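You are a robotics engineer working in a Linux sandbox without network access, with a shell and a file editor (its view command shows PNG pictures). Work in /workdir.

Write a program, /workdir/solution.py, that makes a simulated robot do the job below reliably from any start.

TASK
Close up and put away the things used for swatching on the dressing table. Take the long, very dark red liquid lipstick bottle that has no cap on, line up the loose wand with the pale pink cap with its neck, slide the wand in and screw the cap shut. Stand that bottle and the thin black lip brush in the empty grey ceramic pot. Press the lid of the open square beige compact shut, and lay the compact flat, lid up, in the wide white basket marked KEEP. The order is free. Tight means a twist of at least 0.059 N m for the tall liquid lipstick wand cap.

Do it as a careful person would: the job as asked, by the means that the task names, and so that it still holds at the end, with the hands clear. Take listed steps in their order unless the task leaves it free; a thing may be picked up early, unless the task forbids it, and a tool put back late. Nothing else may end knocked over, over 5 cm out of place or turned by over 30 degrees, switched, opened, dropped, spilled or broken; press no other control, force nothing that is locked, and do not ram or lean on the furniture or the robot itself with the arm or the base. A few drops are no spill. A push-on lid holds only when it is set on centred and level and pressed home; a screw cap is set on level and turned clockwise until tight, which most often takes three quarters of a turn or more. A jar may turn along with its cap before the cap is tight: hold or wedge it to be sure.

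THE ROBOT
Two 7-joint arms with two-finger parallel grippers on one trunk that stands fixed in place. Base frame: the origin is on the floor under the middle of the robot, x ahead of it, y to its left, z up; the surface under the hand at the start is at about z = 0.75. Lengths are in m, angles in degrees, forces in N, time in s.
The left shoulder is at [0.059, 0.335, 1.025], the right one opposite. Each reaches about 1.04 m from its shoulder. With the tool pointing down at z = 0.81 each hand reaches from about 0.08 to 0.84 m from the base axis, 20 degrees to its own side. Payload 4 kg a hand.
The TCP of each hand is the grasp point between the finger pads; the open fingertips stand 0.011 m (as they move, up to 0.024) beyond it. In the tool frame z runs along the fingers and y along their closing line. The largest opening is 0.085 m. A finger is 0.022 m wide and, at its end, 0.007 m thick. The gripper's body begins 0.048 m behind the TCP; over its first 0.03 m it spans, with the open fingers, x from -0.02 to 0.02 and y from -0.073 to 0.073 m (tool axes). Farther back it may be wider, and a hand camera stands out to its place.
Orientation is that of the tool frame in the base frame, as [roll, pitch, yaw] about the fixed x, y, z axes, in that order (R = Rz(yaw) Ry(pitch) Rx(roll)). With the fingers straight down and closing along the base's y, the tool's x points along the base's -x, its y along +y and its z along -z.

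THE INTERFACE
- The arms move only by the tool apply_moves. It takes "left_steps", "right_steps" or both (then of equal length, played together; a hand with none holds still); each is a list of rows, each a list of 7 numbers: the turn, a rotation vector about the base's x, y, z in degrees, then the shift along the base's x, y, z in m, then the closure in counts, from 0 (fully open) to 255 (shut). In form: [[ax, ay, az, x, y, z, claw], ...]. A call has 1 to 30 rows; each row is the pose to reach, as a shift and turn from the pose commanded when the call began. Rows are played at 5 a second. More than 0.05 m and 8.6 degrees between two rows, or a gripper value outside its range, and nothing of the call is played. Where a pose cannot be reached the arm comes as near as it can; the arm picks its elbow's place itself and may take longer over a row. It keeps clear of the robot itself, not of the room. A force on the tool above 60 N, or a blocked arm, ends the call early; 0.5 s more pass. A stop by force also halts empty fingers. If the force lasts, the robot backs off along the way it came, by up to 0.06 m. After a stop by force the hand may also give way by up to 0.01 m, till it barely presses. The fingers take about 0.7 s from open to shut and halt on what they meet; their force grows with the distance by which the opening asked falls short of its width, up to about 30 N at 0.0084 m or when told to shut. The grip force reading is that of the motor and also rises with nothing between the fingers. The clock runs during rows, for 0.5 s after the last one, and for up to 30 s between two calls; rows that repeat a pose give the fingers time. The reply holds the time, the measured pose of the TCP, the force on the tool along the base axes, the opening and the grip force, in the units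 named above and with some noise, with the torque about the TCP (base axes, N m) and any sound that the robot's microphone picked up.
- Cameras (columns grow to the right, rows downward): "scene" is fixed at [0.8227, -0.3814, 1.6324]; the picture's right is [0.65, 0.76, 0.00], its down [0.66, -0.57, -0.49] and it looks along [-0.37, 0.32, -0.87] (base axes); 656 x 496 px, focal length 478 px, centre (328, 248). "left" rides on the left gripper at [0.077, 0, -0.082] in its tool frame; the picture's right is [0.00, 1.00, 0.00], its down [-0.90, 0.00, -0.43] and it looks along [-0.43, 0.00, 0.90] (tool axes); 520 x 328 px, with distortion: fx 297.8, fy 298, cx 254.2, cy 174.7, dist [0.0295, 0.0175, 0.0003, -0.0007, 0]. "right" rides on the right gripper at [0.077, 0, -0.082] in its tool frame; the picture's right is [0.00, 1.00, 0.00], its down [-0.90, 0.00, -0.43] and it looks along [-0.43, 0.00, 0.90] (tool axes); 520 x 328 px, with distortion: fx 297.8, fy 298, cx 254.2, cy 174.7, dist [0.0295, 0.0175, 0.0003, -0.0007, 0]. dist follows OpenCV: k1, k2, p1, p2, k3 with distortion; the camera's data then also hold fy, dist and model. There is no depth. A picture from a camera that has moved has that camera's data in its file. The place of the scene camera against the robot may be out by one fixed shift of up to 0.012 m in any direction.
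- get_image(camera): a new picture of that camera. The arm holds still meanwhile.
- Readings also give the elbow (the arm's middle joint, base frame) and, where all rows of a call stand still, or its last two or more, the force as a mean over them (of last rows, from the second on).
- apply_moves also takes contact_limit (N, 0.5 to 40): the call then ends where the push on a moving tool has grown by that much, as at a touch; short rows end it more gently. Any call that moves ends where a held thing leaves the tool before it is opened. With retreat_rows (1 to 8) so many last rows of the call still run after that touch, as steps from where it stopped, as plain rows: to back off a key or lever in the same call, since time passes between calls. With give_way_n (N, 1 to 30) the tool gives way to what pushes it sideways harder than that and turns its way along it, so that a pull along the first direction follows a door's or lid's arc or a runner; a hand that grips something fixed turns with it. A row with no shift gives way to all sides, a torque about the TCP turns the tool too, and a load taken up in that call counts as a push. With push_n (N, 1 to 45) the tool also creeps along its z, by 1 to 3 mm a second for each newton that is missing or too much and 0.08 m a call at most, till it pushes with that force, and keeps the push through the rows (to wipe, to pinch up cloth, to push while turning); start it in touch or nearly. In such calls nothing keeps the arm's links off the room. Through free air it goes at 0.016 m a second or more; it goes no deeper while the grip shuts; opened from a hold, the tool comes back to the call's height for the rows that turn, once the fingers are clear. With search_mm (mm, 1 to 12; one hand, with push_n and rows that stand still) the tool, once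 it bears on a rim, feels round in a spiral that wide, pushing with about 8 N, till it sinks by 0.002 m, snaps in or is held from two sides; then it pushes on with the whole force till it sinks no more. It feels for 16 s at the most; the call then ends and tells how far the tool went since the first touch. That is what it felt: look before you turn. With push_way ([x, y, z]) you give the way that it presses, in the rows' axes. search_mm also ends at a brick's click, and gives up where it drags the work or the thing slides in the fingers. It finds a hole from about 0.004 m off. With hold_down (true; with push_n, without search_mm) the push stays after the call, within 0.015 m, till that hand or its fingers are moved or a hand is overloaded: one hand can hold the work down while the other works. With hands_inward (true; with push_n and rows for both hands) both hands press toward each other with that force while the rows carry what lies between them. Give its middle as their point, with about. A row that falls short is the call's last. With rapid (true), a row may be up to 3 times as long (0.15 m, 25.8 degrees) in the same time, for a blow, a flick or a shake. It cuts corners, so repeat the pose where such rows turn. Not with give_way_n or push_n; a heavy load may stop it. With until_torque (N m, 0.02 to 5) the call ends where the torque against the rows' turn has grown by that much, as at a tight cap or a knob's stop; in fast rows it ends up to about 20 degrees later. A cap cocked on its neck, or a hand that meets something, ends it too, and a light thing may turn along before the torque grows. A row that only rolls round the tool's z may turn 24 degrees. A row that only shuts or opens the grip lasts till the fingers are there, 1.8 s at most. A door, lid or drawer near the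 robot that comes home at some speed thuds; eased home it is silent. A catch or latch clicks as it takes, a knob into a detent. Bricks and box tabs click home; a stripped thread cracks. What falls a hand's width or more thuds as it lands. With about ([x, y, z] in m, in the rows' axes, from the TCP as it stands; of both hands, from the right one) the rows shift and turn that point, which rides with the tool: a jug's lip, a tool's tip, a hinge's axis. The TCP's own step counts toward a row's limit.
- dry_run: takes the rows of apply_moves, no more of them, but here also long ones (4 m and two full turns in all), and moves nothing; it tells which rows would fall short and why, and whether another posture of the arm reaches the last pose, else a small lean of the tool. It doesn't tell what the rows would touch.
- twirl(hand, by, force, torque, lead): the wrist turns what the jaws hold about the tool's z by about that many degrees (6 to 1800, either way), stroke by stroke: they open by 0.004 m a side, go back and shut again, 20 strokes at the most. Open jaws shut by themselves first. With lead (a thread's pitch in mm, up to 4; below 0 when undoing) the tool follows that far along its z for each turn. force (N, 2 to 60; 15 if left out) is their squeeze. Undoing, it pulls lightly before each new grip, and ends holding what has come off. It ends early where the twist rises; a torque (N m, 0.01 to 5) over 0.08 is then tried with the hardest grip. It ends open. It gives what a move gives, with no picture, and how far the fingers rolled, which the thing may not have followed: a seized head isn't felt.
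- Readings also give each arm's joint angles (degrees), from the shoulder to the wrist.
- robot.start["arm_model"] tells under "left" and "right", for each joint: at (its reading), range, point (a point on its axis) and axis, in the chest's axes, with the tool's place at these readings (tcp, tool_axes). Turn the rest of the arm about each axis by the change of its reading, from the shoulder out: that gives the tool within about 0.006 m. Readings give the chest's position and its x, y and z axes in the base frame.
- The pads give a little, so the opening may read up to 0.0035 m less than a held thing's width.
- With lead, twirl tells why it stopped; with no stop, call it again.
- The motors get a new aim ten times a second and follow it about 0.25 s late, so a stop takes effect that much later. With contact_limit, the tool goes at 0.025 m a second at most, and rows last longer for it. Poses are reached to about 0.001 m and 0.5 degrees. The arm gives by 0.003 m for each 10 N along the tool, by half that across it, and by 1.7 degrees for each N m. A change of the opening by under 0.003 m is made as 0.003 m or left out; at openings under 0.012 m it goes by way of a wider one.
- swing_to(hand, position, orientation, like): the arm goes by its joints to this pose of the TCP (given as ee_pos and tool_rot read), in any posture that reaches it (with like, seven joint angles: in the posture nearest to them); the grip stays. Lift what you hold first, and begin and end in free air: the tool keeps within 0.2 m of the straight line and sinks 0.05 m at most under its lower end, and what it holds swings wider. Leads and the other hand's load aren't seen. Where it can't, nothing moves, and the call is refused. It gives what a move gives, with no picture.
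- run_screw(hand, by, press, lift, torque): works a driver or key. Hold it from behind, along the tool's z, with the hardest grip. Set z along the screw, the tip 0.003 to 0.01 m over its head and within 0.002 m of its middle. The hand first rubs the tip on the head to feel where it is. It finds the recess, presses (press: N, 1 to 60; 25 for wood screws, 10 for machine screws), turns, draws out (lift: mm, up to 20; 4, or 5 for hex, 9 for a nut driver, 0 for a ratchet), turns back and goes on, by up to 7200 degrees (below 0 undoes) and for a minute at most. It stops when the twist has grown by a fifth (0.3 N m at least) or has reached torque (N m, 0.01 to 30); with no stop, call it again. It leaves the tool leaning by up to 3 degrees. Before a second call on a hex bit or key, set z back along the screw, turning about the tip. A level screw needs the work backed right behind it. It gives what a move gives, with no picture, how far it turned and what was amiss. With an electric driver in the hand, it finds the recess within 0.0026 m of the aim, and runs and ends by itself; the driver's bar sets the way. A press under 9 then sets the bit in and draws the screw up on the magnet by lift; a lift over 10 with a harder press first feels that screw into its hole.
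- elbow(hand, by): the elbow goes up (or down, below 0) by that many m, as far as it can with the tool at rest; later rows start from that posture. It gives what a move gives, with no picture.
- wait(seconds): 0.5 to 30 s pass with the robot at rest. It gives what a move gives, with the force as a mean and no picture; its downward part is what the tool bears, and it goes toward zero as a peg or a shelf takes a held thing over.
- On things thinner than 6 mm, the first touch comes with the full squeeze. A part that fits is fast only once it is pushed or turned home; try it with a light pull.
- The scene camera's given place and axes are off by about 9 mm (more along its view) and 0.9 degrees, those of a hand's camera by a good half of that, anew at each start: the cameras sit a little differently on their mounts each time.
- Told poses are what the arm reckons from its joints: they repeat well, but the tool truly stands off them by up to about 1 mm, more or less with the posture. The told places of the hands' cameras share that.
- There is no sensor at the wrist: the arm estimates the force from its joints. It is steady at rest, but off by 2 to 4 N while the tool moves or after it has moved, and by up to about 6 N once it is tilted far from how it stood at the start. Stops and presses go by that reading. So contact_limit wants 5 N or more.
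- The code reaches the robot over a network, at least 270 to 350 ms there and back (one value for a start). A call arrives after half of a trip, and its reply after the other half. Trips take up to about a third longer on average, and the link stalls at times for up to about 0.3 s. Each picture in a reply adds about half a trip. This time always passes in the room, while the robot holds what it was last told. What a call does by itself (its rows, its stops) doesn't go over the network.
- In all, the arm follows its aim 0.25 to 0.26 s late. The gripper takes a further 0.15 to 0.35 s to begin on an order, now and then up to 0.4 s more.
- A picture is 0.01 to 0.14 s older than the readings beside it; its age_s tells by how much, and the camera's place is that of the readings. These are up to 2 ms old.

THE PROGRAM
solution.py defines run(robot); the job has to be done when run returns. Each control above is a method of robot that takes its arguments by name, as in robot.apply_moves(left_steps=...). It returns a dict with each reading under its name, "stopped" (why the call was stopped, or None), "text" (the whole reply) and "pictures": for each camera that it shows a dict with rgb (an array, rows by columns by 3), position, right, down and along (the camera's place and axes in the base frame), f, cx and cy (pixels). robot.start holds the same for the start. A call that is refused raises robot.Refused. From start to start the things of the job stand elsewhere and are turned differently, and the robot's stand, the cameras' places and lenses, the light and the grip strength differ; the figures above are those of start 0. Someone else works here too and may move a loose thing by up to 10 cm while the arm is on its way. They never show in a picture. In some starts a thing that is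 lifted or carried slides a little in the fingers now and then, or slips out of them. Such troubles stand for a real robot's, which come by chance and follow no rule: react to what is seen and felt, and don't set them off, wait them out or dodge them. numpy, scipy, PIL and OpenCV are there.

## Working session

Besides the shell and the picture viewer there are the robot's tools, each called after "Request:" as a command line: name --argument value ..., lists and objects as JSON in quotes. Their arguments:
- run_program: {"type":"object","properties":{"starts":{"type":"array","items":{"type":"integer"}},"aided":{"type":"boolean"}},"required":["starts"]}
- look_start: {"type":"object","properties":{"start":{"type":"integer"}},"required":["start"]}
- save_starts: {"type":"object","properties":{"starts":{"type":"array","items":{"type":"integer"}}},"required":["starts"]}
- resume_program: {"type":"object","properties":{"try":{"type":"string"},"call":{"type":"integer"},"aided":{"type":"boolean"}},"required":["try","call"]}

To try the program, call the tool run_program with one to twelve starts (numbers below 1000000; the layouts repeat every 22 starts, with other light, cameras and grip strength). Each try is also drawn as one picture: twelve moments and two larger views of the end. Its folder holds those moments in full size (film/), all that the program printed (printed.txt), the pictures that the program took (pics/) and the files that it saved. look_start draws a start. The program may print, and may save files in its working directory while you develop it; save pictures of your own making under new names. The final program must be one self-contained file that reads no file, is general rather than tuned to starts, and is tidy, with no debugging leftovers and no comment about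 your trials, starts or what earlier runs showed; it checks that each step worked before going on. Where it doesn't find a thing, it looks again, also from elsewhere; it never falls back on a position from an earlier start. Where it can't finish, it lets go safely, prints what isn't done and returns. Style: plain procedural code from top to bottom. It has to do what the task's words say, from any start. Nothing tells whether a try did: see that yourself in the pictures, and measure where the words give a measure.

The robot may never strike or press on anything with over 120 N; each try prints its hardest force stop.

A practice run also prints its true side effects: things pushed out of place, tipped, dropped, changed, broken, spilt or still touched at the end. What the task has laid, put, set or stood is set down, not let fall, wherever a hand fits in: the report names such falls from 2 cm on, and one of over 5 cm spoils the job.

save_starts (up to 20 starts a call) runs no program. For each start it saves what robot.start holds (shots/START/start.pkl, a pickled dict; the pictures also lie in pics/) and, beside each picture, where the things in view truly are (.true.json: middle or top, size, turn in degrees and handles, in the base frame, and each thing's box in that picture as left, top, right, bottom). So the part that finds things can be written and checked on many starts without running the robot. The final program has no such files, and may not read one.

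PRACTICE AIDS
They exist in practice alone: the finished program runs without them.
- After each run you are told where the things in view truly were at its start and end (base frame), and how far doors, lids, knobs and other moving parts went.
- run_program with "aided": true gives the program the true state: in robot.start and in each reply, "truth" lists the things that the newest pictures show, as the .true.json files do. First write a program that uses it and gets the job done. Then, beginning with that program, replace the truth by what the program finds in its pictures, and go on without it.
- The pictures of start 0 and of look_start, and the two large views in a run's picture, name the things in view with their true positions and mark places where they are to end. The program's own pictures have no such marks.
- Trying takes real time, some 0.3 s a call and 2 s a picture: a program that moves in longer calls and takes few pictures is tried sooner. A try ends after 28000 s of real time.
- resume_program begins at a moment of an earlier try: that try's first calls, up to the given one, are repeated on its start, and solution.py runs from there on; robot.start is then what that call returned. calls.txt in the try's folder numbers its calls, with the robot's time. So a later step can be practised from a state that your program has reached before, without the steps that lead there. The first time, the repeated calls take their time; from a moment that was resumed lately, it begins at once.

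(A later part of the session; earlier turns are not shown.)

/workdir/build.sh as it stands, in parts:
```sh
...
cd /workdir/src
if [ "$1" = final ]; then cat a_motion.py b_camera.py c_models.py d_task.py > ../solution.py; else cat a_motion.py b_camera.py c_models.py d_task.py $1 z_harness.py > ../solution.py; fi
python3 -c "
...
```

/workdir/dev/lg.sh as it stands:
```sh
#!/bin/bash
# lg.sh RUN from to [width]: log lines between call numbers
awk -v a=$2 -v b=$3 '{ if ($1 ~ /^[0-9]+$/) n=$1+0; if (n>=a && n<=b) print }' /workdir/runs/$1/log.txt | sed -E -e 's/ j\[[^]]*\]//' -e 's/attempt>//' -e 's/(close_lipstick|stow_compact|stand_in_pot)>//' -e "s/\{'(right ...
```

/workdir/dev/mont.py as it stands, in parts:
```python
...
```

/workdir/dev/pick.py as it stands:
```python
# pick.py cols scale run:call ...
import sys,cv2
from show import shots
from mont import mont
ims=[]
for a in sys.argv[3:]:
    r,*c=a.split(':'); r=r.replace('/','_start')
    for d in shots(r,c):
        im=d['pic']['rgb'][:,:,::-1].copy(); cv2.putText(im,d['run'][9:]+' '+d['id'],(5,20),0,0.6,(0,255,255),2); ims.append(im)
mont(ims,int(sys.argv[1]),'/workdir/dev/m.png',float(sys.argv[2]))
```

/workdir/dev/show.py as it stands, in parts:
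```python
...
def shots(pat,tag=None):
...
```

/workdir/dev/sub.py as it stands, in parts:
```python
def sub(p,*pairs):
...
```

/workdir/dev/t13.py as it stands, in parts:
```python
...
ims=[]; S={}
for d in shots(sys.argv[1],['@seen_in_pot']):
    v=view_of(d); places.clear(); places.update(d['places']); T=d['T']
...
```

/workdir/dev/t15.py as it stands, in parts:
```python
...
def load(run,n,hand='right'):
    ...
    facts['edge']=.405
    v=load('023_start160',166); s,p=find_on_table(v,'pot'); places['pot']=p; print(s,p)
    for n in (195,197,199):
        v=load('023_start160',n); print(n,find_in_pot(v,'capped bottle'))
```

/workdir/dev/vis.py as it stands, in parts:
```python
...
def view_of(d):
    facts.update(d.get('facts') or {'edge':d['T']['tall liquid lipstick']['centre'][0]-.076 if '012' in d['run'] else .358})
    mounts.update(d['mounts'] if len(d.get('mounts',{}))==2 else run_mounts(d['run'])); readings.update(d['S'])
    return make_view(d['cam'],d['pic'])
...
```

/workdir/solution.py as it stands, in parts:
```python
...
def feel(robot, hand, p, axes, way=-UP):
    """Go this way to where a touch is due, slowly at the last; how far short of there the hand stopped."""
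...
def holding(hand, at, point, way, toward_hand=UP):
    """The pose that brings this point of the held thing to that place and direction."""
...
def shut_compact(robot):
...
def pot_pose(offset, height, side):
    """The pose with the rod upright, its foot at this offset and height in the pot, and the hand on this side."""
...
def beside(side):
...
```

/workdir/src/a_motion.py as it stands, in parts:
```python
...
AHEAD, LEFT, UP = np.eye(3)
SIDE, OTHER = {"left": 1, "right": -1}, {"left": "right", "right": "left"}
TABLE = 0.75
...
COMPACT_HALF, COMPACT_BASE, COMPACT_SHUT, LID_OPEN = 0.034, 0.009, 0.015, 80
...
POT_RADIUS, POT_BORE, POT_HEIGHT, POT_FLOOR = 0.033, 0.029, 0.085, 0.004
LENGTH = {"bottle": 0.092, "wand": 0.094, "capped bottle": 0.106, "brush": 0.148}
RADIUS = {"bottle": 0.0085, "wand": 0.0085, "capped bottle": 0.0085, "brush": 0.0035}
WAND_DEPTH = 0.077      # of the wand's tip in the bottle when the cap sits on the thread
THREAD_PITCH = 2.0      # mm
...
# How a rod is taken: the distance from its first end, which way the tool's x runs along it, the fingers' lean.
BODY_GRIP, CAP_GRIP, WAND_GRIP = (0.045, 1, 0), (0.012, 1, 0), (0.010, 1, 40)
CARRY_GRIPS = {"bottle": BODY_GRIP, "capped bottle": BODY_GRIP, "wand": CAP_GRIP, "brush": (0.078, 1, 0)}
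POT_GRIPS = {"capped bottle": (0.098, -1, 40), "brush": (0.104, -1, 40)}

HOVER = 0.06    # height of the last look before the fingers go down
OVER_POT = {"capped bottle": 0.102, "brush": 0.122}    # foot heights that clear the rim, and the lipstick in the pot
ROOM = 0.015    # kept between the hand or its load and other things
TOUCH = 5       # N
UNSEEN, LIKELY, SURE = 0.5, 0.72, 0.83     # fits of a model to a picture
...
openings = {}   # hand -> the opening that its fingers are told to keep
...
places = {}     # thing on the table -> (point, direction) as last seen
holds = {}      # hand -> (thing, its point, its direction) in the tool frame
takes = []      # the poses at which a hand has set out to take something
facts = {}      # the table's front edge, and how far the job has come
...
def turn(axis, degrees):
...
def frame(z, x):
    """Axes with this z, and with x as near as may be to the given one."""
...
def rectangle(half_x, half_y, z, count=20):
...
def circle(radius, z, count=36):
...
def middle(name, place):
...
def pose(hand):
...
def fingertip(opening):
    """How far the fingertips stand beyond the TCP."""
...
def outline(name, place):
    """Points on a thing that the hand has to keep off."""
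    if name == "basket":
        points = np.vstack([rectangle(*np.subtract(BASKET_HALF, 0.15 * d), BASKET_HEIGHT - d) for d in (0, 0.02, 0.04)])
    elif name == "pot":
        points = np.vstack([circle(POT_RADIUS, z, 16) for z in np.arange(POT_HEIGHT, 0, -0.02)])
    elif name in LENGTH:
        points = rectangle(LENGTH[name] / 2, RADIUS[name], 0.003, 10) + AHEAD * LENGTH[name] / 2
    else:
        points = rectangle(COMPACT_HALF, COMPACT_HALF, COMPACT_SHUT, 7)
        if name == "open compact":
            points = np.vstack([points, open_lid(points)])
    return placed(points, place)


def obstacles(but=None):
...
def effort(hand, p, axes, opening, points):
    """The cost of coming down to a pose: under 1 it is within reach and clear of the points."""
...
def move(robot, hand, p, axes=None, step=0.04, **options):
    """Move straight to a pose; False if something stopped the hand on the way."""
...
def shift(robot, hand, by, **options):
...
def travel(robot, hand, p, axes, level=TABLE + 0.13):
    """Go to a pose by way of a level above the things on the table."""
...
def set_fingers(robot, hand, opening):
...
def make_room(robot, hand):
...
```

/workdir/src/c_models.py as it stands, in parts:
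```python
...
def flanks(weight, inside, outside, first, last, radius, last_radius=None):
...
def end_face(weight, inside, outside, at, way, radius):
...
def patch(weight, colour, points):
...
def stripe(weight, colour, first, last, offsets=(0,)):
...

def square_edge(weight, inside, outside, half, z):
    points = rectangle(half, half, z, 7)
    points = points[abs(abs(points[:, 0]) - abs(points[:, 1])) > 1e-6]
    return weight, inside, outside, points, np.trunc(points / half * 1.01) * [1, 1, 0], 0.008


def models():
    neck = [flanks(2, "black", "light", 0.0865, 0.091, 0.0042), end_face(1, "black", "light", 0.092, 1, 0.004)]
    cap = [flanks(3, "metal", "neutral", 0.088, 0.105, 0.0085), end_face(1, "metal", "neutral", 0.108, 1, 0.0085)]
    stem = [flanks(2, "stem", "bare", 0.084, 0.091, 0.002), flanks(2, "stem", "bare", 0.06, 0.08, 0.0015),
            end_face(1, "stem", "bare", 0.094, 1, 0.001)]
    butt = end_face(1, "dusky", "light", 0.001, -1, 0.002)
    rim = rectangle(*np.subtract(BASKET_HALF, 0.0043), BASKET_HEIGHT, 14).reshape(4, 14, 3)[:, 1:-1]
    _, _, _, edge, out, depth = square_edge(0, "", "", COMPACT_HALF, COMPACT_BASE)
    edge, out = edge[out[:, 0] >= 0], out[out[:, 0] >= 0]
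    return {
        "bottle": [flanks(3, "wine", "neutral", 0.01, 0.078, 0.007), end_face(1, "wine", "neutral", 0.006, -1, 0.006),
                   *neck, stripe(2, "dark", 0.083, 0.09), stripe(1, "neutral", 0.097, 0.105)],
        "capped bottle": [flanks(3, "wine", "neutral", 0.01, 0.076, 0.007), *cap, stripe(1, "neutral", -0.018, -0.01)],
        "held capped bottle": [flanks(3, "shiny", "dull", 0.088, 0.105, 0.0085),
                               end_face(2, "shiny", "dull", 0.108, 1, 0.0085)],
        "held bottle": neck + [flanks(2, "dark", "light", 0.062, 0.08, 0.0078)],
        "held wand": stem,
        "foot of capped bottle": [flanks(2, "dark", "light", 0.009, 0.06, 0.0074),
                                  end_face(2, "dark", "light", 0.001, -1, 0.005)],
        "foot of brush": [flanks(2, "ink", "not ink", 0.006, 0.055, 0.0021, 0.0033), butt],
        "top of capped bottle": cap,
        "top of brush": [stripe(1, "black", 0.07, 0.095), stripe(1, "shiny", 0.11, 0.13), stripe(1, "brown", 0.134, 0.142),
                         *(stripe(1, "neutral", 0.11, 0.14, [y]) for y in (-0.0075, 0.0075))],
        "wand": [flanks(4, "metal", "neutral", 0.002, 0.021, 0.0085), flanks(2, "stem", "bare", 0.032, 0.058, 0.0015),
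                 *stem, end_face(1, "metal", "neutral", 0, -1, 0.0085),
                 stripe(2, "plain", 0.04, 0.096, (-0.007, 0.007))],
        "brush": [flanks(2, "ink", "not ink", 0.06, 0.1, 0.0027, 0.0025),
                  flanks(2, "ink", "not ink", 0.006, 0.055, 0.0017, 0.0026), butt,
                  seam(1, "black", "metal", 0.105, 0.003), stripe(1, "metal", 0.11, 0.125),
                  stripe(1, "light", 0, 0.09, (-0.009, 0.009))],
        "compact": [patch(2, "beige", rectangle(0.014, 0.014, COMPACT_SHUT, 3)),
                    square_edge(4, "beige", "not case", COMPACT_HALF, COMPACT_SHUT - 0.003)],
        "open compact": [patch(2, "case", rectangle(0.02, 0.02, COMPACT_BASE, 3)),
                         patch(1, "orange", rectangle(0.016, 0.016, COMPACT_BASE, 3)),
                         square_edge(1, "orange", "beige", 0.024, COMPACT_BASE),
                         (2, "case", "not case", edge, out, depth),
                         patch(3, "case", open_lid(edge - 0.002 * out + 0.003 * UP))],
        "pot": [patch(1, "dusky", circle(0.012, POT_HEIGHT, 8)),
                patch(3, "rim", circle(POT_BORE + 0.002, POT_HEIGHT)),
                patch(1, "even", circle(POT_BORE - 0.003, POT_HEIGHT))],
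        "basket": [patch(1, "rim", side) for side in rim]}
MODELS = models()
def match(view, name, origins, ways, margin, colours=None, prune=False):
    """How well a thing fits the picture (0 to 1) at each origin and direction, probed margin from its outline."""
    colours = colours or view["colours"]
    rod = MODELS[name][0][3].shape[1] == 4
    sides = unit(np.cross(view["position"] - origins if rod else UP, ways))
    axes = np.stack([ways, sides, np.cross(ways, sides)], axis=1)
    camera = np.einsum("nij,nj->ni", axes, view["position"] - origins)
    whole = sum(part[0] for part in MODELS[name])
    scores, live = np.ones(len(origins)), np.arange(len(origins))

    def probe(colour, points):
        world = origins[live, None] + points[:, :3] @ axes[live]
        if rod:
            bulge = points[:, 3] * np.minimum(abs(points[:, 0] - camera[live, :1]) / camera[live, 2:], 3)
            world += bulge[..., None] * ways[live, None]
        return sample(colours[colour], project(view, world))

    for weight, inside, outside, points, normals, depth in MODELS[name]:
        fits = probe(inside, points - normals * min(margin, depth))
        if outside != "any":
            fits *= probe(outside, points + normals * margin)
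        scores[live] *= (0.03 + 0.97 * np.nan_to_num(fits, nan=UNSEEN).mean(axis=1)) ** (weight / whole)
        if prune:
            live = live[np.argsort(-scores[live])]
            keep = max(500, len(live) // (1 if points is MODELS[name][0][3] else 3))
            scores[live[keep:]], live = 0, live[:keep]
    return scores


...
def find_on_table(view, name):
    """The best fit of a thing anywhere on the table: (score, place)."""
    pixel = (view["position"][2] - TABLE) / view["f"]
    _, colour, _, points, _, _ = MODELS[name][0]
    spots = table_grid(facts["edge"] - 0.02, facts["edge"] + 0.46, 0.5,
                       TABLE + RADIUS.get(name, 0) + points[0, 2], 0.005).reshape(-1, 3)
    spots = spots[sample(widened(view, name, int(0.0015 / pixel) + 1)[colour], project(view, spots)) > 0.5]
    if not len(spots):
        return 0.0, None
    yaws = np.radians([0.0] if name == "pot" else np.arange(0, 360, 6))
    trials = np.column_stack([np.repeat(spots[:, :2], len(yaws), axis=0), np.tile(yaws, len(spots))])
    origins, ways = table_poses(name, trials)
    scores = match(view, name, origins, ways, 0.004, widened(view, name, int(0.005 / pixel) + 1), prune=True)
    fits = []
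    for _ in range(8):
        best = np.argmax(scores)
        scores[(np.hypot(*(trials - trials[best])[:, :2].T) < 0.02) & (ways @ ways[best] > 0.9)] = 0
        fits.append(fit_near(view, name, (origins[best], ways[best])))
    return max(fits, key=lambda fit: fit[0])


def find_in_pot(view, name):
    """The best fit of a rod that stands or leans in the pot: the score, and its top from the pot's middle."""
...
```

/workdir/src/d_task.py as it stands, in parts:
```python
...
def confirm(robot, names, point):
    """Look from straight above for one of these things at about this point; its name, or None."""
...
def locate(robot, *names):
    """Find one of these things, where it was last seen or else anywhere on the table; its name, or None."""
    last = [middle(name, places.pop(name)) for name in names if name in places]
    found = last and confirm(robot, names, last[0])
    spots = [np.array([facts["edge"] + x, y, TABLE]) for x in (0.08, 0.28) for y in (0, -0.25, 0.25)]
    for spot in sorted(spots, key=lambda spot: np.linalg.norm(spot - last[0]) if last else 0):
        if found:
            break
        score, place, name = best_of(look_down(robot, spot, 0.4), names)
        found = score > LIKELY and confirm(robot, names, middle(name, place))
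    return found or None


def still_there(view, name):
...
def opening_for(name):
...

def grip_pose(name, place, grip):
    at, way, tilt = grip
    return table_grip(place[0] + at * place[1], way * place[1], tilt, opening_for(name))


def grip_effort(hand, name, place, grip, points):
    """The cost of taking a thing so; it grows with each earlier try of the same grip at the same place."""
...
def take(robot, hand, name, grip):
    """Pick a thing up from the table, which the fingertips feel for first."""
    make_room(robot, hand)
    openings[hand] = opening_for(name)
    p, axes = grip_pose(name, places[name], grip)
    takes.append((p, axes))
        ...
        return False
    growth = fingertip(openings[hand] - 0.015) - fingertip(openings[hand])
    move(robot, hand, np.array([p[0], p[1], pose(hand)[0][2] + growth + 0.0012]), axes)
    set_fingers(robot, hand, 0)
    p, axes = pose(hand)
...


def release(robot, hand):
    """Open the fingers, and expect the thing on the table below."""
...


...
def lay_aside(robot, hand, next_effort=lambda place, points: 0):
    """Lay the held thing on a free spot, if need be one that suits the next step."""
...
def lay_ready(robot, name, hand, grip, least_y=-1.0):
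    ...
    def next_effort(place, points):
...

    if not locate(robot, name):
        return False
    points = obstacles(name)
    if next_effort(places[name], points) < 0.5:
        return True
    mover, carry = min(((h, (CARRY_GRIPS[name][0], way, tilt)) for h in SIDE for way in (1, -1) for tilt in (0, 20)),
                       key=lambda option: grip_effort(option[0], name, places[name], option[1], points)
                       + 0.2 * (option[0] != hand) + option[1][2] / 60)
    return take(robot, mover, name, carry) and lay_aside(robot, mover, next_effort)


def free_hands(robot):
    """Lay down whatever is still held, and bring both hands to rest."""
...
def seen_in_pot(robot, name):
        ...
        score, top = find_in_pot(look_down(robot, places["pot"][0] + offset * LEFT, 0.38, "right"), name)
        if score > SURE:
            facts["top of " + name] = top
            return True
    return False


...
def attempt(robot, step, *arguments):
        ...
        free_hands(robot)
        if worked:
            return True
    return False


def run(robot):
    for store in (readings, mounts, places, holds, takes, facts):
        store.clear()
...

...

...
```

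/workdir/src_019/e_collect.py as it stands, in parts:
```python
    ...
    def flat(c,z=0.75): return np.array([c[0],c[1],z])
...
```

```bash
cd /workdir/dev; cat > t16.py <<'E'
from vis import *
import vis,t15
S={}
alts={'old':MODELS['top of capped bottle'],'shiny':MODELS['held capped bottle']}
for d in shots('0[12][0-9]_*',['@seen_in_pot']):
    if d['run'][:3]<'017' or 'pot' not in d['places']: continue
    v=view_of(d); places.clear(); places.update(d['places']); T=d['T']
    inp=np.linalg.norm(np.subtract(T['tall liquid lipstick']['centre'][:2],places['pot'][0][:2]))<.03
    for k,m in alts.items():
        MODELS['top of capped bottle']=m
        S.setdefault((k,bool(inp)),[]).append((round(float(find_in_pot(v,'capped bottle')[0]),2),d['run'][1:3]+'/'+d['run'][9:]+':'+d['id'][:3]))
for k,s in S.items(): print(k,len(s),sorted(s,reverse=not k[1])[:7])
facts['edge']=.405; places['pot']=(np.array([ 0.7305, -0.304 ,  0.75  ]),AHEAD)
for n in (195,197,199):
    v=t15.load('023_start160',n)
    for k,m in alts.items():
        MODELS['top of capped bottle']=m; print(n,k,find_in_pot(v,'capped bottle')[0])
E
python3 t16.py
```

```text
('old', True) 102 [(0.82, '22/145:390'), (0.83, '22/145:393'), (0.84, '19/110:258'), (0.86, '19/110:255'), (0.87, '20/113:216'), (0.87, '22/145:395'), (0.88, '20/113:170')]
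('shiny', True) 102 [(0.85, '22/145:393'), (0.86, '22/145:390'), (0.87, '19/110:255'), (0.87, '19/110:258'), (0.9, '18/94:200'), (0.9, '22/145:395'), (0.92, '18/94:287')]
('old', False) 140 [(0.68, '22/143:573'), (0.51, '22/142:566'), (0.49, '19/114:294'), (0.48, '18/97:451'), (0.46, '22/149:820'), (0.45, '22/148:349'), (0.23, '18/91:558')]
('shiny', False) 140 [(0.48, '22/143:573'), (0.47, '22/142:566'), (0.4, '21/2:080'), (0.37, '22/144:409'), (0.37, '22/144:356'), (0.37, '19/114:294'), (0.35, '22/147:361')]
195 old 0.7563325177680476
195 shiny 0.903416332040976
197 old 0.8426740361220375
197 shiny 0.8735750913619995
199 old 0.5355321295683666
199 shiny 0.7468946078936689
```

```bash
cd /workdir; dev/lg.sh 022_start149 42 62 170 | grep -v "park\|travel"; cd dev; python3 pick.py 2 1.4 022/149:46:47:48:49:50:51:52:53
```

```text
 42 t97 l lay>carry><genexpr> p[.6051,.0462,.8449] F[-1.1,1.1,-.7] w.0/29.6 STOP:INJ compact stow_compact>lay cmp((.524,.055,.784),129.0,90)
 = lay (.,left,([.6186,.0498,.752],[.949,.3152,.0])) -> False 
 = stow_compact (.) -> False 
 43 t98 l free_hands>release>set_fingers p[.6051,.0462,.8449] F[-1.0,1.1,-.7] w.0788/.2 
 47 PIC left LOC 
 = best_of (.,(compact,open compact)) -> (.5136,([.4605,.0655,.75],[-.666,.7459,.0]),open compact) 
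 49 PIC left locate>look_down 
 = best_of (.,(compact,open compact)) -> (.5327,([.6405,.363,.75],[.3973,.9177,.0]),open compact) 
 51 PIC left locate>look_down 
 = best_of (.,(compact,open compact)) -> (.6586,([.323,.1968,.75],[-.0183,-.9998,.0]),open compact) 
 53 PIC left locate>look_down 
 = best_of (.,(compact,open compact)) -> (.5323,([.4955,.039,.75],[-.3495,-.9369,.0]),open compact) 
 55 PIC left locate>look_down 
 = best_of (.,(compact,open compact)) -> (.5736,([.3233,.4545,.75],[-.0156,-.9999,.0]),open compact) 
 59 PIC right locate>look_down 
 = best_of (.,(compact,open compact)) -> (.5573,([.52,.1023,.75],[-.7523,.6588,.0]),open compact) 
 61 PIC right locate>look_down 
 = best_of (.,(compact,open compact)) -> (.6562,([.3203,-.0215,.75],[.0466,-.9989,.0]),open compact) 
```

View /workdir/dev/m.png

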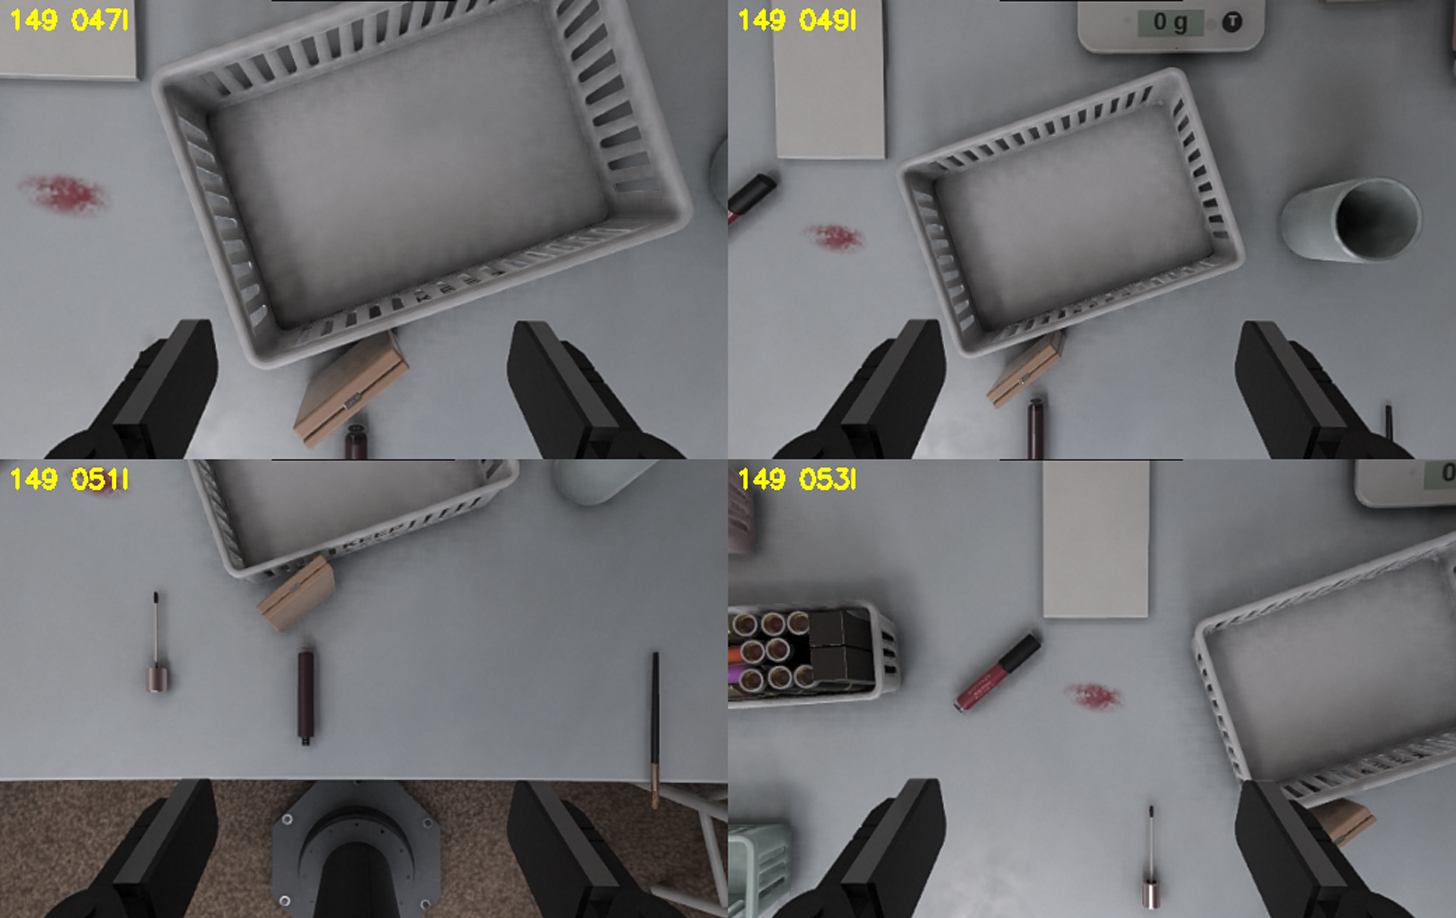

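```bash
cd /workdir; cp -r src src_023; cd dev; cat > p1.py <<'E'
from sub import sub
sub('a_motion.py',
('''CARRY_GRIPS = {"bottle": BODY_GRIP, "capped bottle": BODY_GRIP, "wand": CAP_GRIP, "brush": (0.078, 1, 0)}
POT_GRIPS = {"capped bottle": (0.098, -1, 40), "brush": (0.104, -1, 40)}
''','''POT_GRIPS = {"capped bottle": (0.098, -1, 40), "brush": (0.104, -1, 40)}
UPRIGHT_GRIPS = {"capped bottle": POT_GRIPS["capped bottle"], "compact": (0.015, -1, 40)}
CARRY_POINTS = {"bottle": (0.045, 0.015, 0.07), "capped bottle": (0.045, 0.015, 0.095),
                "wand": (0.012,), "brush": (0.078, 0.04, 0.115)}
'''),
('''BODY_GRIP, CAP_GRIP, WAND_GRIP = (0.045, 1, 0), (0.012, 1, 0), (0.010, 1, 40)''','''BODY_GRIP, WAND_GRIP = (0.045, 1, 0), (0.010, 1, 40)'''),
('''holds = {} ''','''missing = {}    # thing that was looked for in vain -> where it was expected
holds = {} '''),
('''    elif name == "pot":
        points = np.vstack([circle(POT_RADIUS, z, 16) for z in np.arange(POT_HEIGHT, 0, -0.02)])
''','''    elif name in COLUMNS:
        points = np.vstack([circle(COLUMNS[name][0], z, 16) for z in np.arange(COLUMNS[name][1], 0, -0.02)])
'''),
('''WAND_DEPTH =''','''COLUMNS = {"pot": (POT_RADIUS, POT_HEIGHT), "upright capped bottle": (RADIUS["bottle"], LENGTH["capped bottle"])}
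WAND_DEPTH ='''),
)
sub('c_models.py',
('''def square_edge(weight, inside, outside, half, z):
    points = rectangle(half, half, z, 7)
    points = points[abs(abs(points[:, 0]) - abs(points[:, 1])) > 1e-6]
    return weight, inside, outside, points, np.trunc(points / half * 1.01) * [1, 1, 0], 0.008
''','''def square_edge(weight, inside, outside, half, z, half_depth=None):
    square = rectangle(1, 1, 0, 7).reshape(4, 7, 3)[:, 1:-1].reshape(-1, 3)
    return weight, inside, outside, square * [half_depth or half, half, 0] + z * UP, np.trunc(square), 0.008
'''),
('''    cap = [flanks(3, "metal", "neutral", 0.088, 0.105, 0.0085), end_face(1, "metal", "neutral", 0.108, 1, 0.0085)]
''',''),
('''        "capped bottle": [flanks(3, "wine", "neutral", 0.01, 0.076, 0.007), *cap, stripe(1, "neutral", -0.018, -0.01)],
        "held capped bottle": [flanks(3, "shiny", "dull", 0.088, 0.105, 0.0085),
                               end_face(2, "shiny", "dull", 0.108, 1, 0.0085)],
''','''        "capped bottle": [flanks(3, "wine", "neutral", 0.01, 0.076, 0.007), stripe(1, "neutral", -0.018, -0.01),
                          flanks(3, "metal", "neutral", 0.088, 0.105, 0.0085),
                          end_face(1, "metal", "neutral", 0.108, 1, 0.0085)],
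        "upright capped bottle": [patch(1, "shiny", circle(0.004, 0.106, 8)),
                                  (1, "shiny", "dull", circle(0.0085, 0.106, 16), circle(1, 0, 16), 0.004)],
'''),
('''        "top of capped bottle": cap,
''','''        "top of capped bottle": [flanks(3, "shiny", "dull", 0.088, 0.105, 0.0085),
                                 end_face(2, "shiny", "dull", 0.108, 1, 0.0085)],
'''),
('''        "open compact": [patch(2''','''        "upright compact": [patch(2, "case", rectangle(0.004, 0.028, 2 * COMPACT_HALF, 5)),
                            square_edge(1, "case", "not case", COMPACT_HALF, 2 * COMPACT_HALF, COMPACT_SHUT / 2)],
        "open compact": [patch(2'''),
('''    for weight, inside, outside, points, normals, depth in MODELS[name]:
''','''    for index, (weight, inside, outside, points, normals, depth) in enumerate(MODELS[name]):
'''),
('''        scores[live] *= (0.03''','''        if rod:     # Its ends may stick out over the table's edge, where the floor's colours tell nothing.
            fits[origins[live, :1] + points[:, 0] * ways[live, :1] < facts["edge"]] = 0.85 if index else 0.3
        scores[live] *= (0.03'''),
('''(1 if points is MODELS[name][0][3] else 3)''','''(3 if index else 1)'''),
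('''[0.0] if name == "pot" else''','''[0.0] if name in COLUMNS else'''),
)
sub('c_models.py',('''[flanks(3, "wine", "neutral", 0.01, 0.076, 0.007), stripe(1, "neutral", -0.018, -0.01),
                          flanks(3, "metal", "neutral", 0.088, 0.105, 0.0085),
                          end_face(1, "metal", "neutral", 0.108, 1, 0.0085)],''','''[flanks(3, "wine", "neutral", 0.01, 0.076, 0.007),
                          flanks(3, "metal", "neutral", 0.088, 0.105, 0.0085),
                          end_face(1, "metal", "neutral", 0.108, 1, 0.0085), stripe(1, "neutral", -0.018, -0.01)],'''))
sub('d_task.py',
('''    last = [middle(name, places.pop(name)) for name in names if name in places]
    found''','''    missing.update({name: middle(name, places.pop(name)) for name in names if name in places})
    last = [missing[name] for name in names if name in missing]
    found'''),
('''        found = score > LIKELY and confirm(robot, names, middle(name, place))
''','''        found = score > LIKELY and confirm(robot, names, middle(name, place))
    for name in names if found else ():
        missing.pop(name, None)
'''),
('''def release(robot, hand):''','''def upright_pose(name, place, side):
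    """The origin of a thing that stands on its end, and the pose that takes it from this side."""
    origin = place[0] + (COMPACT_HALF * UP - COMPACT_SHUT / 2 * side if name == "compact" else 0)
    lying = (TABLE + RADIUS.get(name, 0)) * UP
    p, axes = grip_pose(name, (lying, AHEAD), UPRIGHT_GRIPS[name])
    return origin, origin + frame(side, UP) @ (p - lying + closing_room(name) * UP), frame(side, UP) @ axes


def take_upright(robot, name):
    """If a missing thing has landed on its end, take it from the side, so that it can be laid down flat."""
    if not confirm(robot, ["upright " + name], missing[name]):
        return
    place = places.pop("upright " + name)
    points, opening = obstacles(), opening_for(name)
    sides = [turn(UP, yaw) @ place[1] for yaw in range(0, 360, 180 if name == "compact" else 20)]
    hand, side = min(itertools.product(SIDE, sides), key=lambda option: (
        effort(option[0], *upright_pose(name, place, option[1])[1:], opening, points) + 0.1 * option[1][0]))
    origin, p, axes = upright_pose(name, place, side)
    make_room(robot, hand)
    openings[hand] = opening
    if travel(robot, hand, p + HOVER * UP, axes) and move(robot, hand, p, axes, step=0.005, contact_limit=2 * TOUCH):
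        set_fingers(robot, hand, 0)
        holds[hand] = (name, (origin - p) @ axes, UP @ axes)
        shift(robot, hand, 0.02 * UP)


def release(robot, hand):'''),
('''    growth = fingertip(openings[hand] - 0.015) - fingertip(openings[hand])
    move(robot, hand, np.array([p[0], p[1], pose(hand)[0][2] + growth + 0.0012]), axes)
''','''    move(robot, hand, np.array([p[0], p[1], pose(hand)[0][2] + closing_room(name)]), axes)
'''),
('''def grip_pose(''','''def closing_room(name):
    """How far the fingertips keep off the table, since they reach farther as they shut."""
    return fingertip(opening_for(name) - 0.015) - fingertip(opening_for(name)) + 0.0012


def grip_pose('''),
('''    mover, carry = min(((h, (CARRY_GRIPS[name][0], way, tilt)) for h in SIDE for way in (1, -1) for tilt in (0, 20)),
                       key=lambda option: grip_effort(option[0], name, places[name], option[1], points)
                       + 0.2 * (option[0] != hand) + option[1][2] / 60)
    return take(robot, mover, name, carry) and lay_aside(robot, mover, next_effort)
''','''    mover, *moving_grip = min(itertools.product(SIDE, CARRY_POINTS[name], (1, -1), (0, 20)), key=moving_effort)
    return take(robot, mover, name, moving_grip) and lay_aside(robot, mover, next_effort)
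'''),
('''    if not locate(robot, name):
        return False
    points = obstacles(name)
    if next_effort(places[name], points) < 0.5:
''','''    def moving_effort(option):
        mover, at, _, tilt = option
        return (grip_effort(mover, name, places[name], option[1:], obstacles(name))
                + 0.2 * (mover != hand) + 0.5 * (at != CARRY_POINTS[name][0]) + tilt / 60)

    if not locate(robot, name):
        return False
    if next_effort(places[name], obstacles(name)) < 0.5:
'''),
('"held capped bottle"','"top of capped bottle"'),
('''        if score > SURE:
            facts["top of " + name] = top
''','''        if score > (LIKELY + SURE) / 2:
            facts["top of " + name] = top
            missing.pop(name, None)
'''),
('''        if worked:
            return True
''','''        if worked:
            return True
        for name in sorted(UPRIGHT_GRIPS.keys() & missing.keys()):
            take_upright(robot, name)
            free_hands(robot)
'''),
('(readings, mounts, places, holds, takes, facts)','(readings, mounts, places, missing, holds, takes, facts)'),
)
sub('a_motion.py',('''    elif name in COLUMNS:
        points = np.vstack([circle(COLUMNS[name][0], z, 16) for z in np.arange(COLUMNS[name][1], 0, -0.02)])
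''','''    elif name == "pot":
        points = np.vstack([circle(POT_RADIUS, z, 16) for z in np.arange(POT_HEIGHT, 0, -0.02)])
'''),('''COLUMNS = {"pot": (POT_RADIUS, POT_HEIGHT), "upright capped bottle": (RADIUS["bottle"], LENGTH["capped bottle"])}
''',''))
sub('c_models.py',('name in COLUMNS','name in ("pot", "upright capped bottle")'))
E
python3 p1.py; cat > t17.py <<'E'
from vis import *
for a in sys.argv[1:]:
    r,name,*c=a.split(':')
    for d in shots(r.replace('/','_start'),c):
        v=view_of(d); s,p=find_on_table(v,name); print(r,d['id'],name,round(s,2),p and np.round(p,4).tolist())
E
python3 t17.py "022/148:wand:170:172:174:176:178" "022/142:upright capped bottle:302:304:306:308:310:312" "022/143:upright capped bottle:214:216:218:212" "022/149:upright compact:47:49:51:53:55:59:61"; python3 t10.py '02[02]_*' wand,brush,bottle,"capped bottle"
```

```text
022/148 170r wand 0.9 [[0.358, -0.0315, 0.7585], [-0.8666, 0.4989, 0.0]]
022/148 172r wand 0.91 [[0.3597, -0.032, 0.7585], [-0.8673, 0.4978, 0.0]]
022/148 174r wand 0.82 [[0.3599, -0.0326, 0.7585], [-0.8627, 0.5056, 0.0]]
022/148 176r wand 0.46 [[0.5859, 0.2503, 0.7585], [-0.2731, -0.962, 0.0]]
022/148 178r wand 0.81 [[0.3571, -0.0313, 0.7585], [-0.8765, 0.4815, 0.0]]
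022/142 302r upright capped bottle 0.9 [[0.6345, -0.2677, 0.75], [0.9965, -0.0837, 0.0]]
022/142 304r upright capped bottle 1.0 [[0.6353, -0.2667, 0.75], [0.9928, -0.1197, 0.0]]
022/142 306r upright capped bottle 0.8 [[0.3665, -0.1445, 0.75], [0.994, 0.1098, 0.0]]
022/142 308r upright capped bottle 0.84 [[0.6338, -0.249, 0.75], [0.992, 0.1259, 0.0]]
022/142 310r upright capped bottle 0.78 [[0.3668, -0.0447, 0.75], [0.9998, 0.0212, 0.0]]
022/143 212r upright capped bottle 0.95 [[0.4935, -0.303, 0.75], [0.9997, 0.0225, 0.0]]
022/143 214r upright capped bottle 0.97 [[0.492, -0.304, 0.75], [0.9991, 0.0425, 0.0]]
022/143 216r upright capped bottle 0.92 [[0.4918, -0.3022, 0.75], [0.9673, 0.2535, 0.0]]
022/143 218r upright capped bottle 0.94 [[0.4938, -0.3025, 0.75], [0.9955, 0.0949, 0.0]]
022/149 047l upright compact 0.95 [[0.5238, 0.0508, 0.75], [0.7887, 0.6147, 0.0]]
022/149 049l upright compact 0.97 [[0.5253, 0.05, 0.75], [-0.7739, -0.6333, 0.0]]
022/149 051l upright compact 0.91 [[0.5255, 0.0498, 0.75], [-0.7733, -0.6341, 0.0]]
022/149 053l upright compact 0.72 [[0.525, 0.0505, 0.75], [-0.8192, -0.5735, 0.0]]
022/149 055l upright compact 0.9 [[0.5255, 0.0483, 0.75], [-0.7613, -0.6484, 0.0]]
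022/149 059r upright compact 0.62 [[0.7903, -0.3787, 0.75], [0.6765, 0.7364, 0.0]]
022/149 061r upright compact 0.65 [[0.334, -0.2612, 0.75], [0.4905, 0.8715, 0.0]]
wand conf 47 score [0.96 0.98 0.99] err [1.2 2.8 3.5] low ['22/149:183 0.96', '22/149:357 0.96', '20/130:91 0.96', '22/140:137 0.98'] 
    other ['22/145:163 1.00 e94', '22/145:161 0.99 e94', '22/142:181 0.99 e93', '22/144:199 0.98 e94', '22/151:187 0.96 e93']
wand near 51 score [0.9  0.98 0.99] err [1.2 3.2 3.8] low ['20/121:84 0.90', '22/145:78 0.93', '22/143:77 0.94', '22/149:186 0.97'] 
    other ['22/142:218 1.00 e94', '22/151:204 1.00 e92', '22/144:215 1.00 e93', '22/142:185 1.00 e94', '22/145:167 0.94 e93']
brush conf 36 score [0.87 0.95 0.99] err [1.4 2.7 4.4] low ['22/143:435 0.87', '22/141:367 0.92', '22/141:369 0.93', '22/143:437 0.95'] 
    other ['22/142:542 1.00 e149', '22/142:540 0.99 e149', '22/144:496 0.99 e146', '22/144:498 0.98 e146', '22/143:534 0.96 e148']
brush near 52 score [0.73 0.87 0.96] err [1.5 2.5 3.7] low ['22/143:440 0.73', '22/147:302 0.79', '22/147:282 0.82', '22/149:767 0.84'] 
    other ['22/142:545 0.99 e149', '22/144:503 0.99 e149', '22/143:537 0.95 e149', '22/143:483 0.94 e150', '22/143:523 0.94 e149']
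bottle conf 39 score [0.97 0.99 1.  ] err [1.9 3.2 5.1] low ['22/149:201 0.97', '20/114:72 0.98', '22/140:115 0.99', '22/142:204 0.99'] 
    other ['22/143:118 1.00 e95', '22/144:201 1.00 e94', '22/149:379 1.00 e93', '22/149:320 0.99 e93', '20/121:127 0.99 e95']
bottle near 40 score [0.7  0.77 0.96] err [1.7 3.8 5.5] low ['22/149:230 0.70', '22/147:219 0.74', '22/149:679 0.76', '20/118:77 0.76'] 
    other ['22/144:204 0.98 e92', '20/121:130 0.97 e96', '22/147:144 0.95 e93', '22/147:172 0.93 e94', '22/147:186 0.92 e93']
capped bottle conf 20 score [0.99 1.   1.  ] err [2.6 4.4 5.5] low ['20/130:167 0.99', '20/116:133 1.00', '22/151:280 1.00', '22/140:313 1.00'] 
    other ['20/121:215 1.00 e95', '22/141:283 1.00 e92', '22/141:285 1.00 e92', '22/141:229 1.00 e94', '22/145:252 1.00 e95']
capped bottle near 21 score [0.86 0.98 0.99] err [2.7 3.2 4.6] low ['22/140:316 0.86', '22/144:300 0.91', '22/144:317 0.98', '20/118:157 0.98'] 
    other ['22/141:267 1.00 e94', '22/141:288 1.00 e93', '22/145:272 1.00 e96', '22/140:365 1.00 e94', '22/141:232 1.00 e94']
```

```bash
cd /workdir; sed -i 's/(1, "shiny", "dull", circle(0.0085, 0.106, 16)/(2, "shiny", "dull", circle(0.0085, 0.106, 16)/' src/c_models.py
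cat > src/e_upright.py <<'E'


# ======== dev only: stand the compact on its edge and the capped bottle on its foot, once each
_stow = stow_compact
def stow_compact(robot):
    if "did" in facts: return _stow(robot)
    facts["lid shut"] = shut_compact(robot)
    if not facts["lid shut"]: return False
    c, w = places["compact"]; g = UPRIGHT_GRIPS["compact"]; pts = obstacles("compact")
    hand, w = min(((h, turn(UP, y) @ w) for h in SIDE for y in (0, 90, 180, 270)), key=lambda o: grip_effort(o[0], "compact", (c, o[1]), g, pts) + effort(o[0], *upright_pose("compact", (c, w), -o[1])[1:], .083, pts))
    places["compact"] = (c, w)
    if not take(robot, hand, "compact", g): return False
    facts["did"] = 1
    shift(robot, hand, .04 * UP)
    p, axes = holding(hand, 0, c + .034 * UP, UP, -w)
    move(robot, hand, p + .015 * UP, axes); feel(robot, hand, p, axes); release(robot, hand)
    shift(robot, hand, -.06 * axes[:, 2], step=.01)
    return False
_carry = carry_to_pot
def carry_to_pot(robot, name, side):
    if "did2" in facts: return _carry(robot, name, side)
    if not _carry(robot, name, side): return False
    facts["did2"] = 1
    p, axes = pot_pose(beside(side) * 1.2, 0.003, side)
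    move(robot, "right", p, axes); release(robot, "right")
    shift(robot, "right", -.06 * axes[:, 2], step=.01)
    return False
E
cat src/{a_motion,b_camera,c_models,d_task,z_harness,e_upright}.py > solution.py; python3 -c "import runpy; runpy.run_path('solution.py')"
```

```text
(no output)
```

Request:
run_program --starts '[160,149,143]' --aided true

```text
start 160: the program ran to its end; ended at 1027 s after 482 calls; force stops 0; side effects: none; picture: runs/024_start160/film.png
truly, at the start (base frame, m): lip brush middle [0.453, -0.28, 0.753], turned -90.0 degrees; brush pot top [0.737, -0.309, 0.754], turned 148.0 degrees; tall liquid lipstick middle [0.484, 0.05, 0.758], turned -90.0 degrees; blush compact lid middle [0.507, -0.126, 0.793], turned to 80.0 degrees (shut 0.0, open 135.0); blush compact middle [0.478, -0.115, 0.754], turned -111.0 degrees; keep basket top [0.663, 0.018, 0.752], turned 83.0 degrees; tall liquid lipstick wand cap middle [0.535, 0.19, 0.758], turned -90.0 degrees; keep basket middle [0.663, 0.018, 0.778], turned 83.0 degrees; brush pot middle [0.737, -0.309, 0.792], turned 148.0 degrees; cooler door middle [0.837, -0.415, 0.88], turned to 0.0 degrees (shut 0.0, open 115.0)
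truly, at the end (base frame, m): lip brush middle [0.714, -0.307, 0.825], turned 72.0 degrees; tall liquid lipstick middle [0.732, -0.301, 0.8], turned 57.0 degrees; blush compact lid middle [0.648, 0.06, 0.764], turned to -0.0 degrees (shut 0.0, open 135.0); blush compact middle [0.648, 0.06, 0.757], turned -97.0 degrees; keep basket top [0.663, 0.018, 0.752], turned 83.0 degrees; tall liquid lipstick wand cap middle [0.732, -0.301, 0.813], turned 5.0 degrees; round liquid lipstick middle [0.696, 0.349, 0.758], turned -139.0 degrees; give away basket middle [0.53, 0.65, 0.778], turned -90.0 degrees; clear-topped lipstick middle [0.7, 0.47, 0.766], turned -86.0 degrees; clear-topped lipstick middle [0.699, 0.489, 0.766], turned -86.0 degrees; clear-topped lipstick middle [0.696, 0.511, 0.766], turned -86.0 degrees; brush pot middle [0.737, -0.308, 0.792], turned 148.0 degrees; patterned lip stain middle [0.687, 0.581, 0.772], turned 4.0 degrees; round lip stain wand cap middle [0.688, 0.593, 0.759], turned -176.0 degrees; lip stain basket middle [0.715, 0.55, 0.778], turned -86.0 degrees; cooler door middle [0.837, -0.415, 0.88], turned to 0.0 degrees (shut 0.0, open 115.0)
truly, parts that move: blush compact lid turns from 0 (shut) to 135 (open) degrees: 80 at the start, -0 to 80 on the way, -0 at the end; cooler door turns from 0 (shut) to 115 (open) degrees: 0 at the start, 0 to 0 on the way, 0 at the end; lipstick carton flap turns from 0 (shut) to 170 (open) degrees: -0 at the start, -0 to -0 on the way, -0 at the end; lipstick carton flap turns from 0 (shut) to 170 (open) degrees: -0 at the start, -0 to -0 on the way, -0 at the end; parcel scale tare button slides from 0 (shut) to 2 (open) mm: -0 at the start, -0 to -0 on the way, -0 at the end; lipstick bullet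 slides from 0 (shut) to 16 (open) mm: -0 at the start, -0 to -0 on the way, -0 at the end; lipstick twist barrel turns from 0 (shut) to 360 (open) degrees: -0 at the start, -0 to -0 on the way, -0 at the end; lipstick carton flap turns from 0 (shut) to 170 (open) degrees: -0 at the start, -0 to -0 on the way, -0 at the end
Done.

start 149: the program ran to its end; ended at 839 s after 379 calls; force stops 0; side effects: none; picture: runs/024_start149/film.png
truly, at the start (base frame, m): lip brush middle [0.403, -0.28, 0.753], turned -90.0 degrees; brush pot top [0.647, -0.215, 0.754], turned -167.0 degrees; tall liquid lipstick middle [0.434, 0.05, 0.758], turned -90.0 degrees; blush compact lid middle [0.378, 0.023, 0.793], turned to 80.0 degrees (shut 0.0, open 135.0); blush compact middle [0.378, -0.008, 0.754], turned 0.0 degrees; keep basket top [0.654, 0.015, 0.752], turned -71.0 degrees; tall liquid lipstick wand cap middle [0.485, 0.19, 0.758], turned -90.0 degrees; keep basket middle [0.654, 0.015, 0.778], turned -71.0 degrees; round liquid lipstick wand cap middle [0.66, 0.332, 0.758], turned -139.0 degrees; round liquid lipstick middle [0.646, 0.349, 0.758], turned -139.0 degrees; brush pot middle [0.647, -0.215, 0.792], turned -167.0 degrees; swatch tile middle [0.785, 0.243, 0.753], turned 0.0 degrees; lipstick carton flap middle [0.659, 0.448, 0.832], turned to -0.0 degrees (shut 0.0, open 170.0); lipstick carton flap middle [0.686, 0.45, 0.832], turned to -0.0 degrees (shut 0.0, open 170.0); lipstick carton middle [0.659, 0.448, 0.792], turned -86.0 degrees; cooler door middle [0.787, -0.415, 0.88], turned to 0.0 degrees (shut 0.0, open 115.0)
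truly, at the end (base frame, m): lip brush middle [0.659, -0.208, 0.817], turned 72.0 degrees; tall liquid lipstick middle [0.64, -0.205, 0.8], turned 90.0 degrees; blush compact lid middle [0.613, 0.049, 0.764], turned to -0.0 degrees (shut 0.0, open 135.0); blush compact middle [0.613, 0.049, 0.757], turned 18.0 degrees; keep basket top [0.654, 0.015, 0.752], turned -71.0 degrees; lipstick carton flap middle [0.659, 0.448, 0.832], turned to -0.0 degrees (shut 0.0, open 170.0); clear-topped lipstick cap middle [0.649, 0.489, 0.803], turned -86.0 degrees; lipstick carton flap middle [0.686, 0.45, 0.832], turned to -0.0 degrees (shut 0.0, open 170.0); tall liquid lipstick wand cap middle [0.64, -0.205, 0.813], turned -36.0 degrees; clear-topped lipstick cap middle [0.646, 0.511, 0.803], turned -86.0 degrees; lipstick carton middle [0.659, 0.448, 0.792], turned -86.0 degrees; round liquid lipstick middle [0.646, 0.349, 0.758], turned -139.0 degrees; clear-topped lipstick cap middle [0.67, 0.491, 0.803], turned -90.0 degrees; lipstick carton middle [0.686, 0.45, 0.792], turned -86.0 degrees; clear-topped lipstick cap middle [0.691, 0.475, 0.803], turned -86.0 degrees; brush pot middle [0.646, -0.212, 0.792], turned -170.0 degrees
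truly, parts that move: blush compact lid turns from 0 (shut) to 135 (open) degrees: 80 at the start, -0 to 80 on the way, -0 at the end; lipstick carton flap turns from 0 (shut) to 170 (open) degrees: -0 at the start, -0 to -0 on the way, -0 at the end; lipstick carton flap turns from 0 (shut) to 170 (open) degrees: -0 at the start, -0 to -0 on the way, -0 at the end; cooler door turns from 0 (shut) to 115 (open) degrees: 0 at the start, 0 to 0 on the way, 0 at the end; lipstick carton flap turns from 0 (shut) to 170 (open) degrees: -0 at the start, -0 to -0 on the way, -0 at the end; lipstick bullet slides from 0 (shut) to 16 (open) mm: -0 at the start, -0 to -0 on the way, -0 at the end; lipstick twist barrel turns from 0 (shut) to 360 (open) degrees: -0 at the start, -0 to -0 on the way, -0 at the end; lipstick twist barrel turns from 0 (shut) to 360 (open) degrees: -0 at the start, -0 to -0 on the way, -0 at the end
Done.

start 143: the program ran to its end; ended at 863 s after 382 calls; force stops 0; side effects: none; picture: runs/024_start143/film.png
truly, at the start (base frame, m): lip brush middle [0.353, -0.23, 0.753], turned -90.0 degrees; brush pot top [0.57, -0.304, 0.754], turned -48.0 degrees; tall liquid lipstick middle [0.384, 0.1, 0.758], turned -90.0 degrees; blush compact lid middle [0.311, 0.022, 0.793], turned to 80.0 degrees (shut 0.0, open 135.0); blush compact middle [0.342, 0.02, 0.754], turned 87.0 degrees; keep basket top [0.64, 0.05, 0.752], turned -89.0 degrees; brush pot middle [0.57, -0.304, 0.792], turned -48.0 degrees; tall liquid lipstick wand cap middle [0.435, 0.24, 0.758], turned -90.0 degrees; cooler door middle [0.737, -0.365, 0.88], turned to 0.0 degrees (shut 0.0, open 115.0); round liquid lipstick wand cap middle [0.61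, 0.382, 0.758], turned -139.0 degrees; round liquid lipstick middle [0.596, 0.399, 0.758], turned -139.0 degrees; lipstick carton flap middle [0.609, 0.498, 0.832], turned to -0.0 degrees (shut 0.0, open 170.0); keep basket middle [0.64, 0.05, 0.778], turned -89.0 degrees; lipstick carton flap middle [0.636, 0.5, 0.832], turned to -0.0 degrees (shut 0.0, open 170.0); lipstick carton middle [0.609, 0.498, 0.792], turned -86.0 degrees; parcel scale tare button middle [0.779, -0.08, 0.769], slid to -0.0 (shut 0.0, open 0.002)
truly, at the end (base frame, m): lip brush middle [0.573, -0.32, 0.819], turned 52.0 degrees; blush compact lid middle [0.618, 0.07, 0.764], turned to -0.0 degrees (shut 0.0, open 135.0); blush compact middle [0.618, 0.07, 0.757], turned 1.0 degrees; keep basket top [0.64, 0.05, 0.752], turned -89.0 degrees; brush pot middle [0.57, -0.303, 0.792], turned -46.0 degrees; swatch tile middle [0.735, 0.293, 0.753], turned 0.0 degrees
truly, parts that move: blush compact lid turns from 0 (shut) to 135 (open) degrees: 80 at the start, -0 to 80 on the way, -0 at the end; cooler door turns from 0 (shut) to 115 (open) degrees: 0 at the start, 0 to 0 on the way, 0 at the end; lipstick carton flap turns from 0 (shut) to 170 (open) degrees: -0 at the start, -0 to -0 on the way, -0 at the end; lipstick carton flap turns from 0 (shut) to 170 (open) degrees: -0 at the start, -0 to -0 on the way, -0 at the end; parcel scale tare button slides from 0 (shut) to 2 (open) mm: -0 at the start, -0 to -0 on the way, -0 at the end; lipstick twist barrel turns from 0 (shut) to 360 (open) degrees: -0 at the start, -0 to -0 on the way, -0 at the end; lipstick twist barrel turns from 0 (shut) to 360 (open) degrees: -0 at the start, -0 to -0 on the way, -0 at the end; lipstick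 twist barrel turns from 0 (shut) to 360 (open) degrees: -0 at the start, -0 to -0 on the way, -0 at the end
Done.
```

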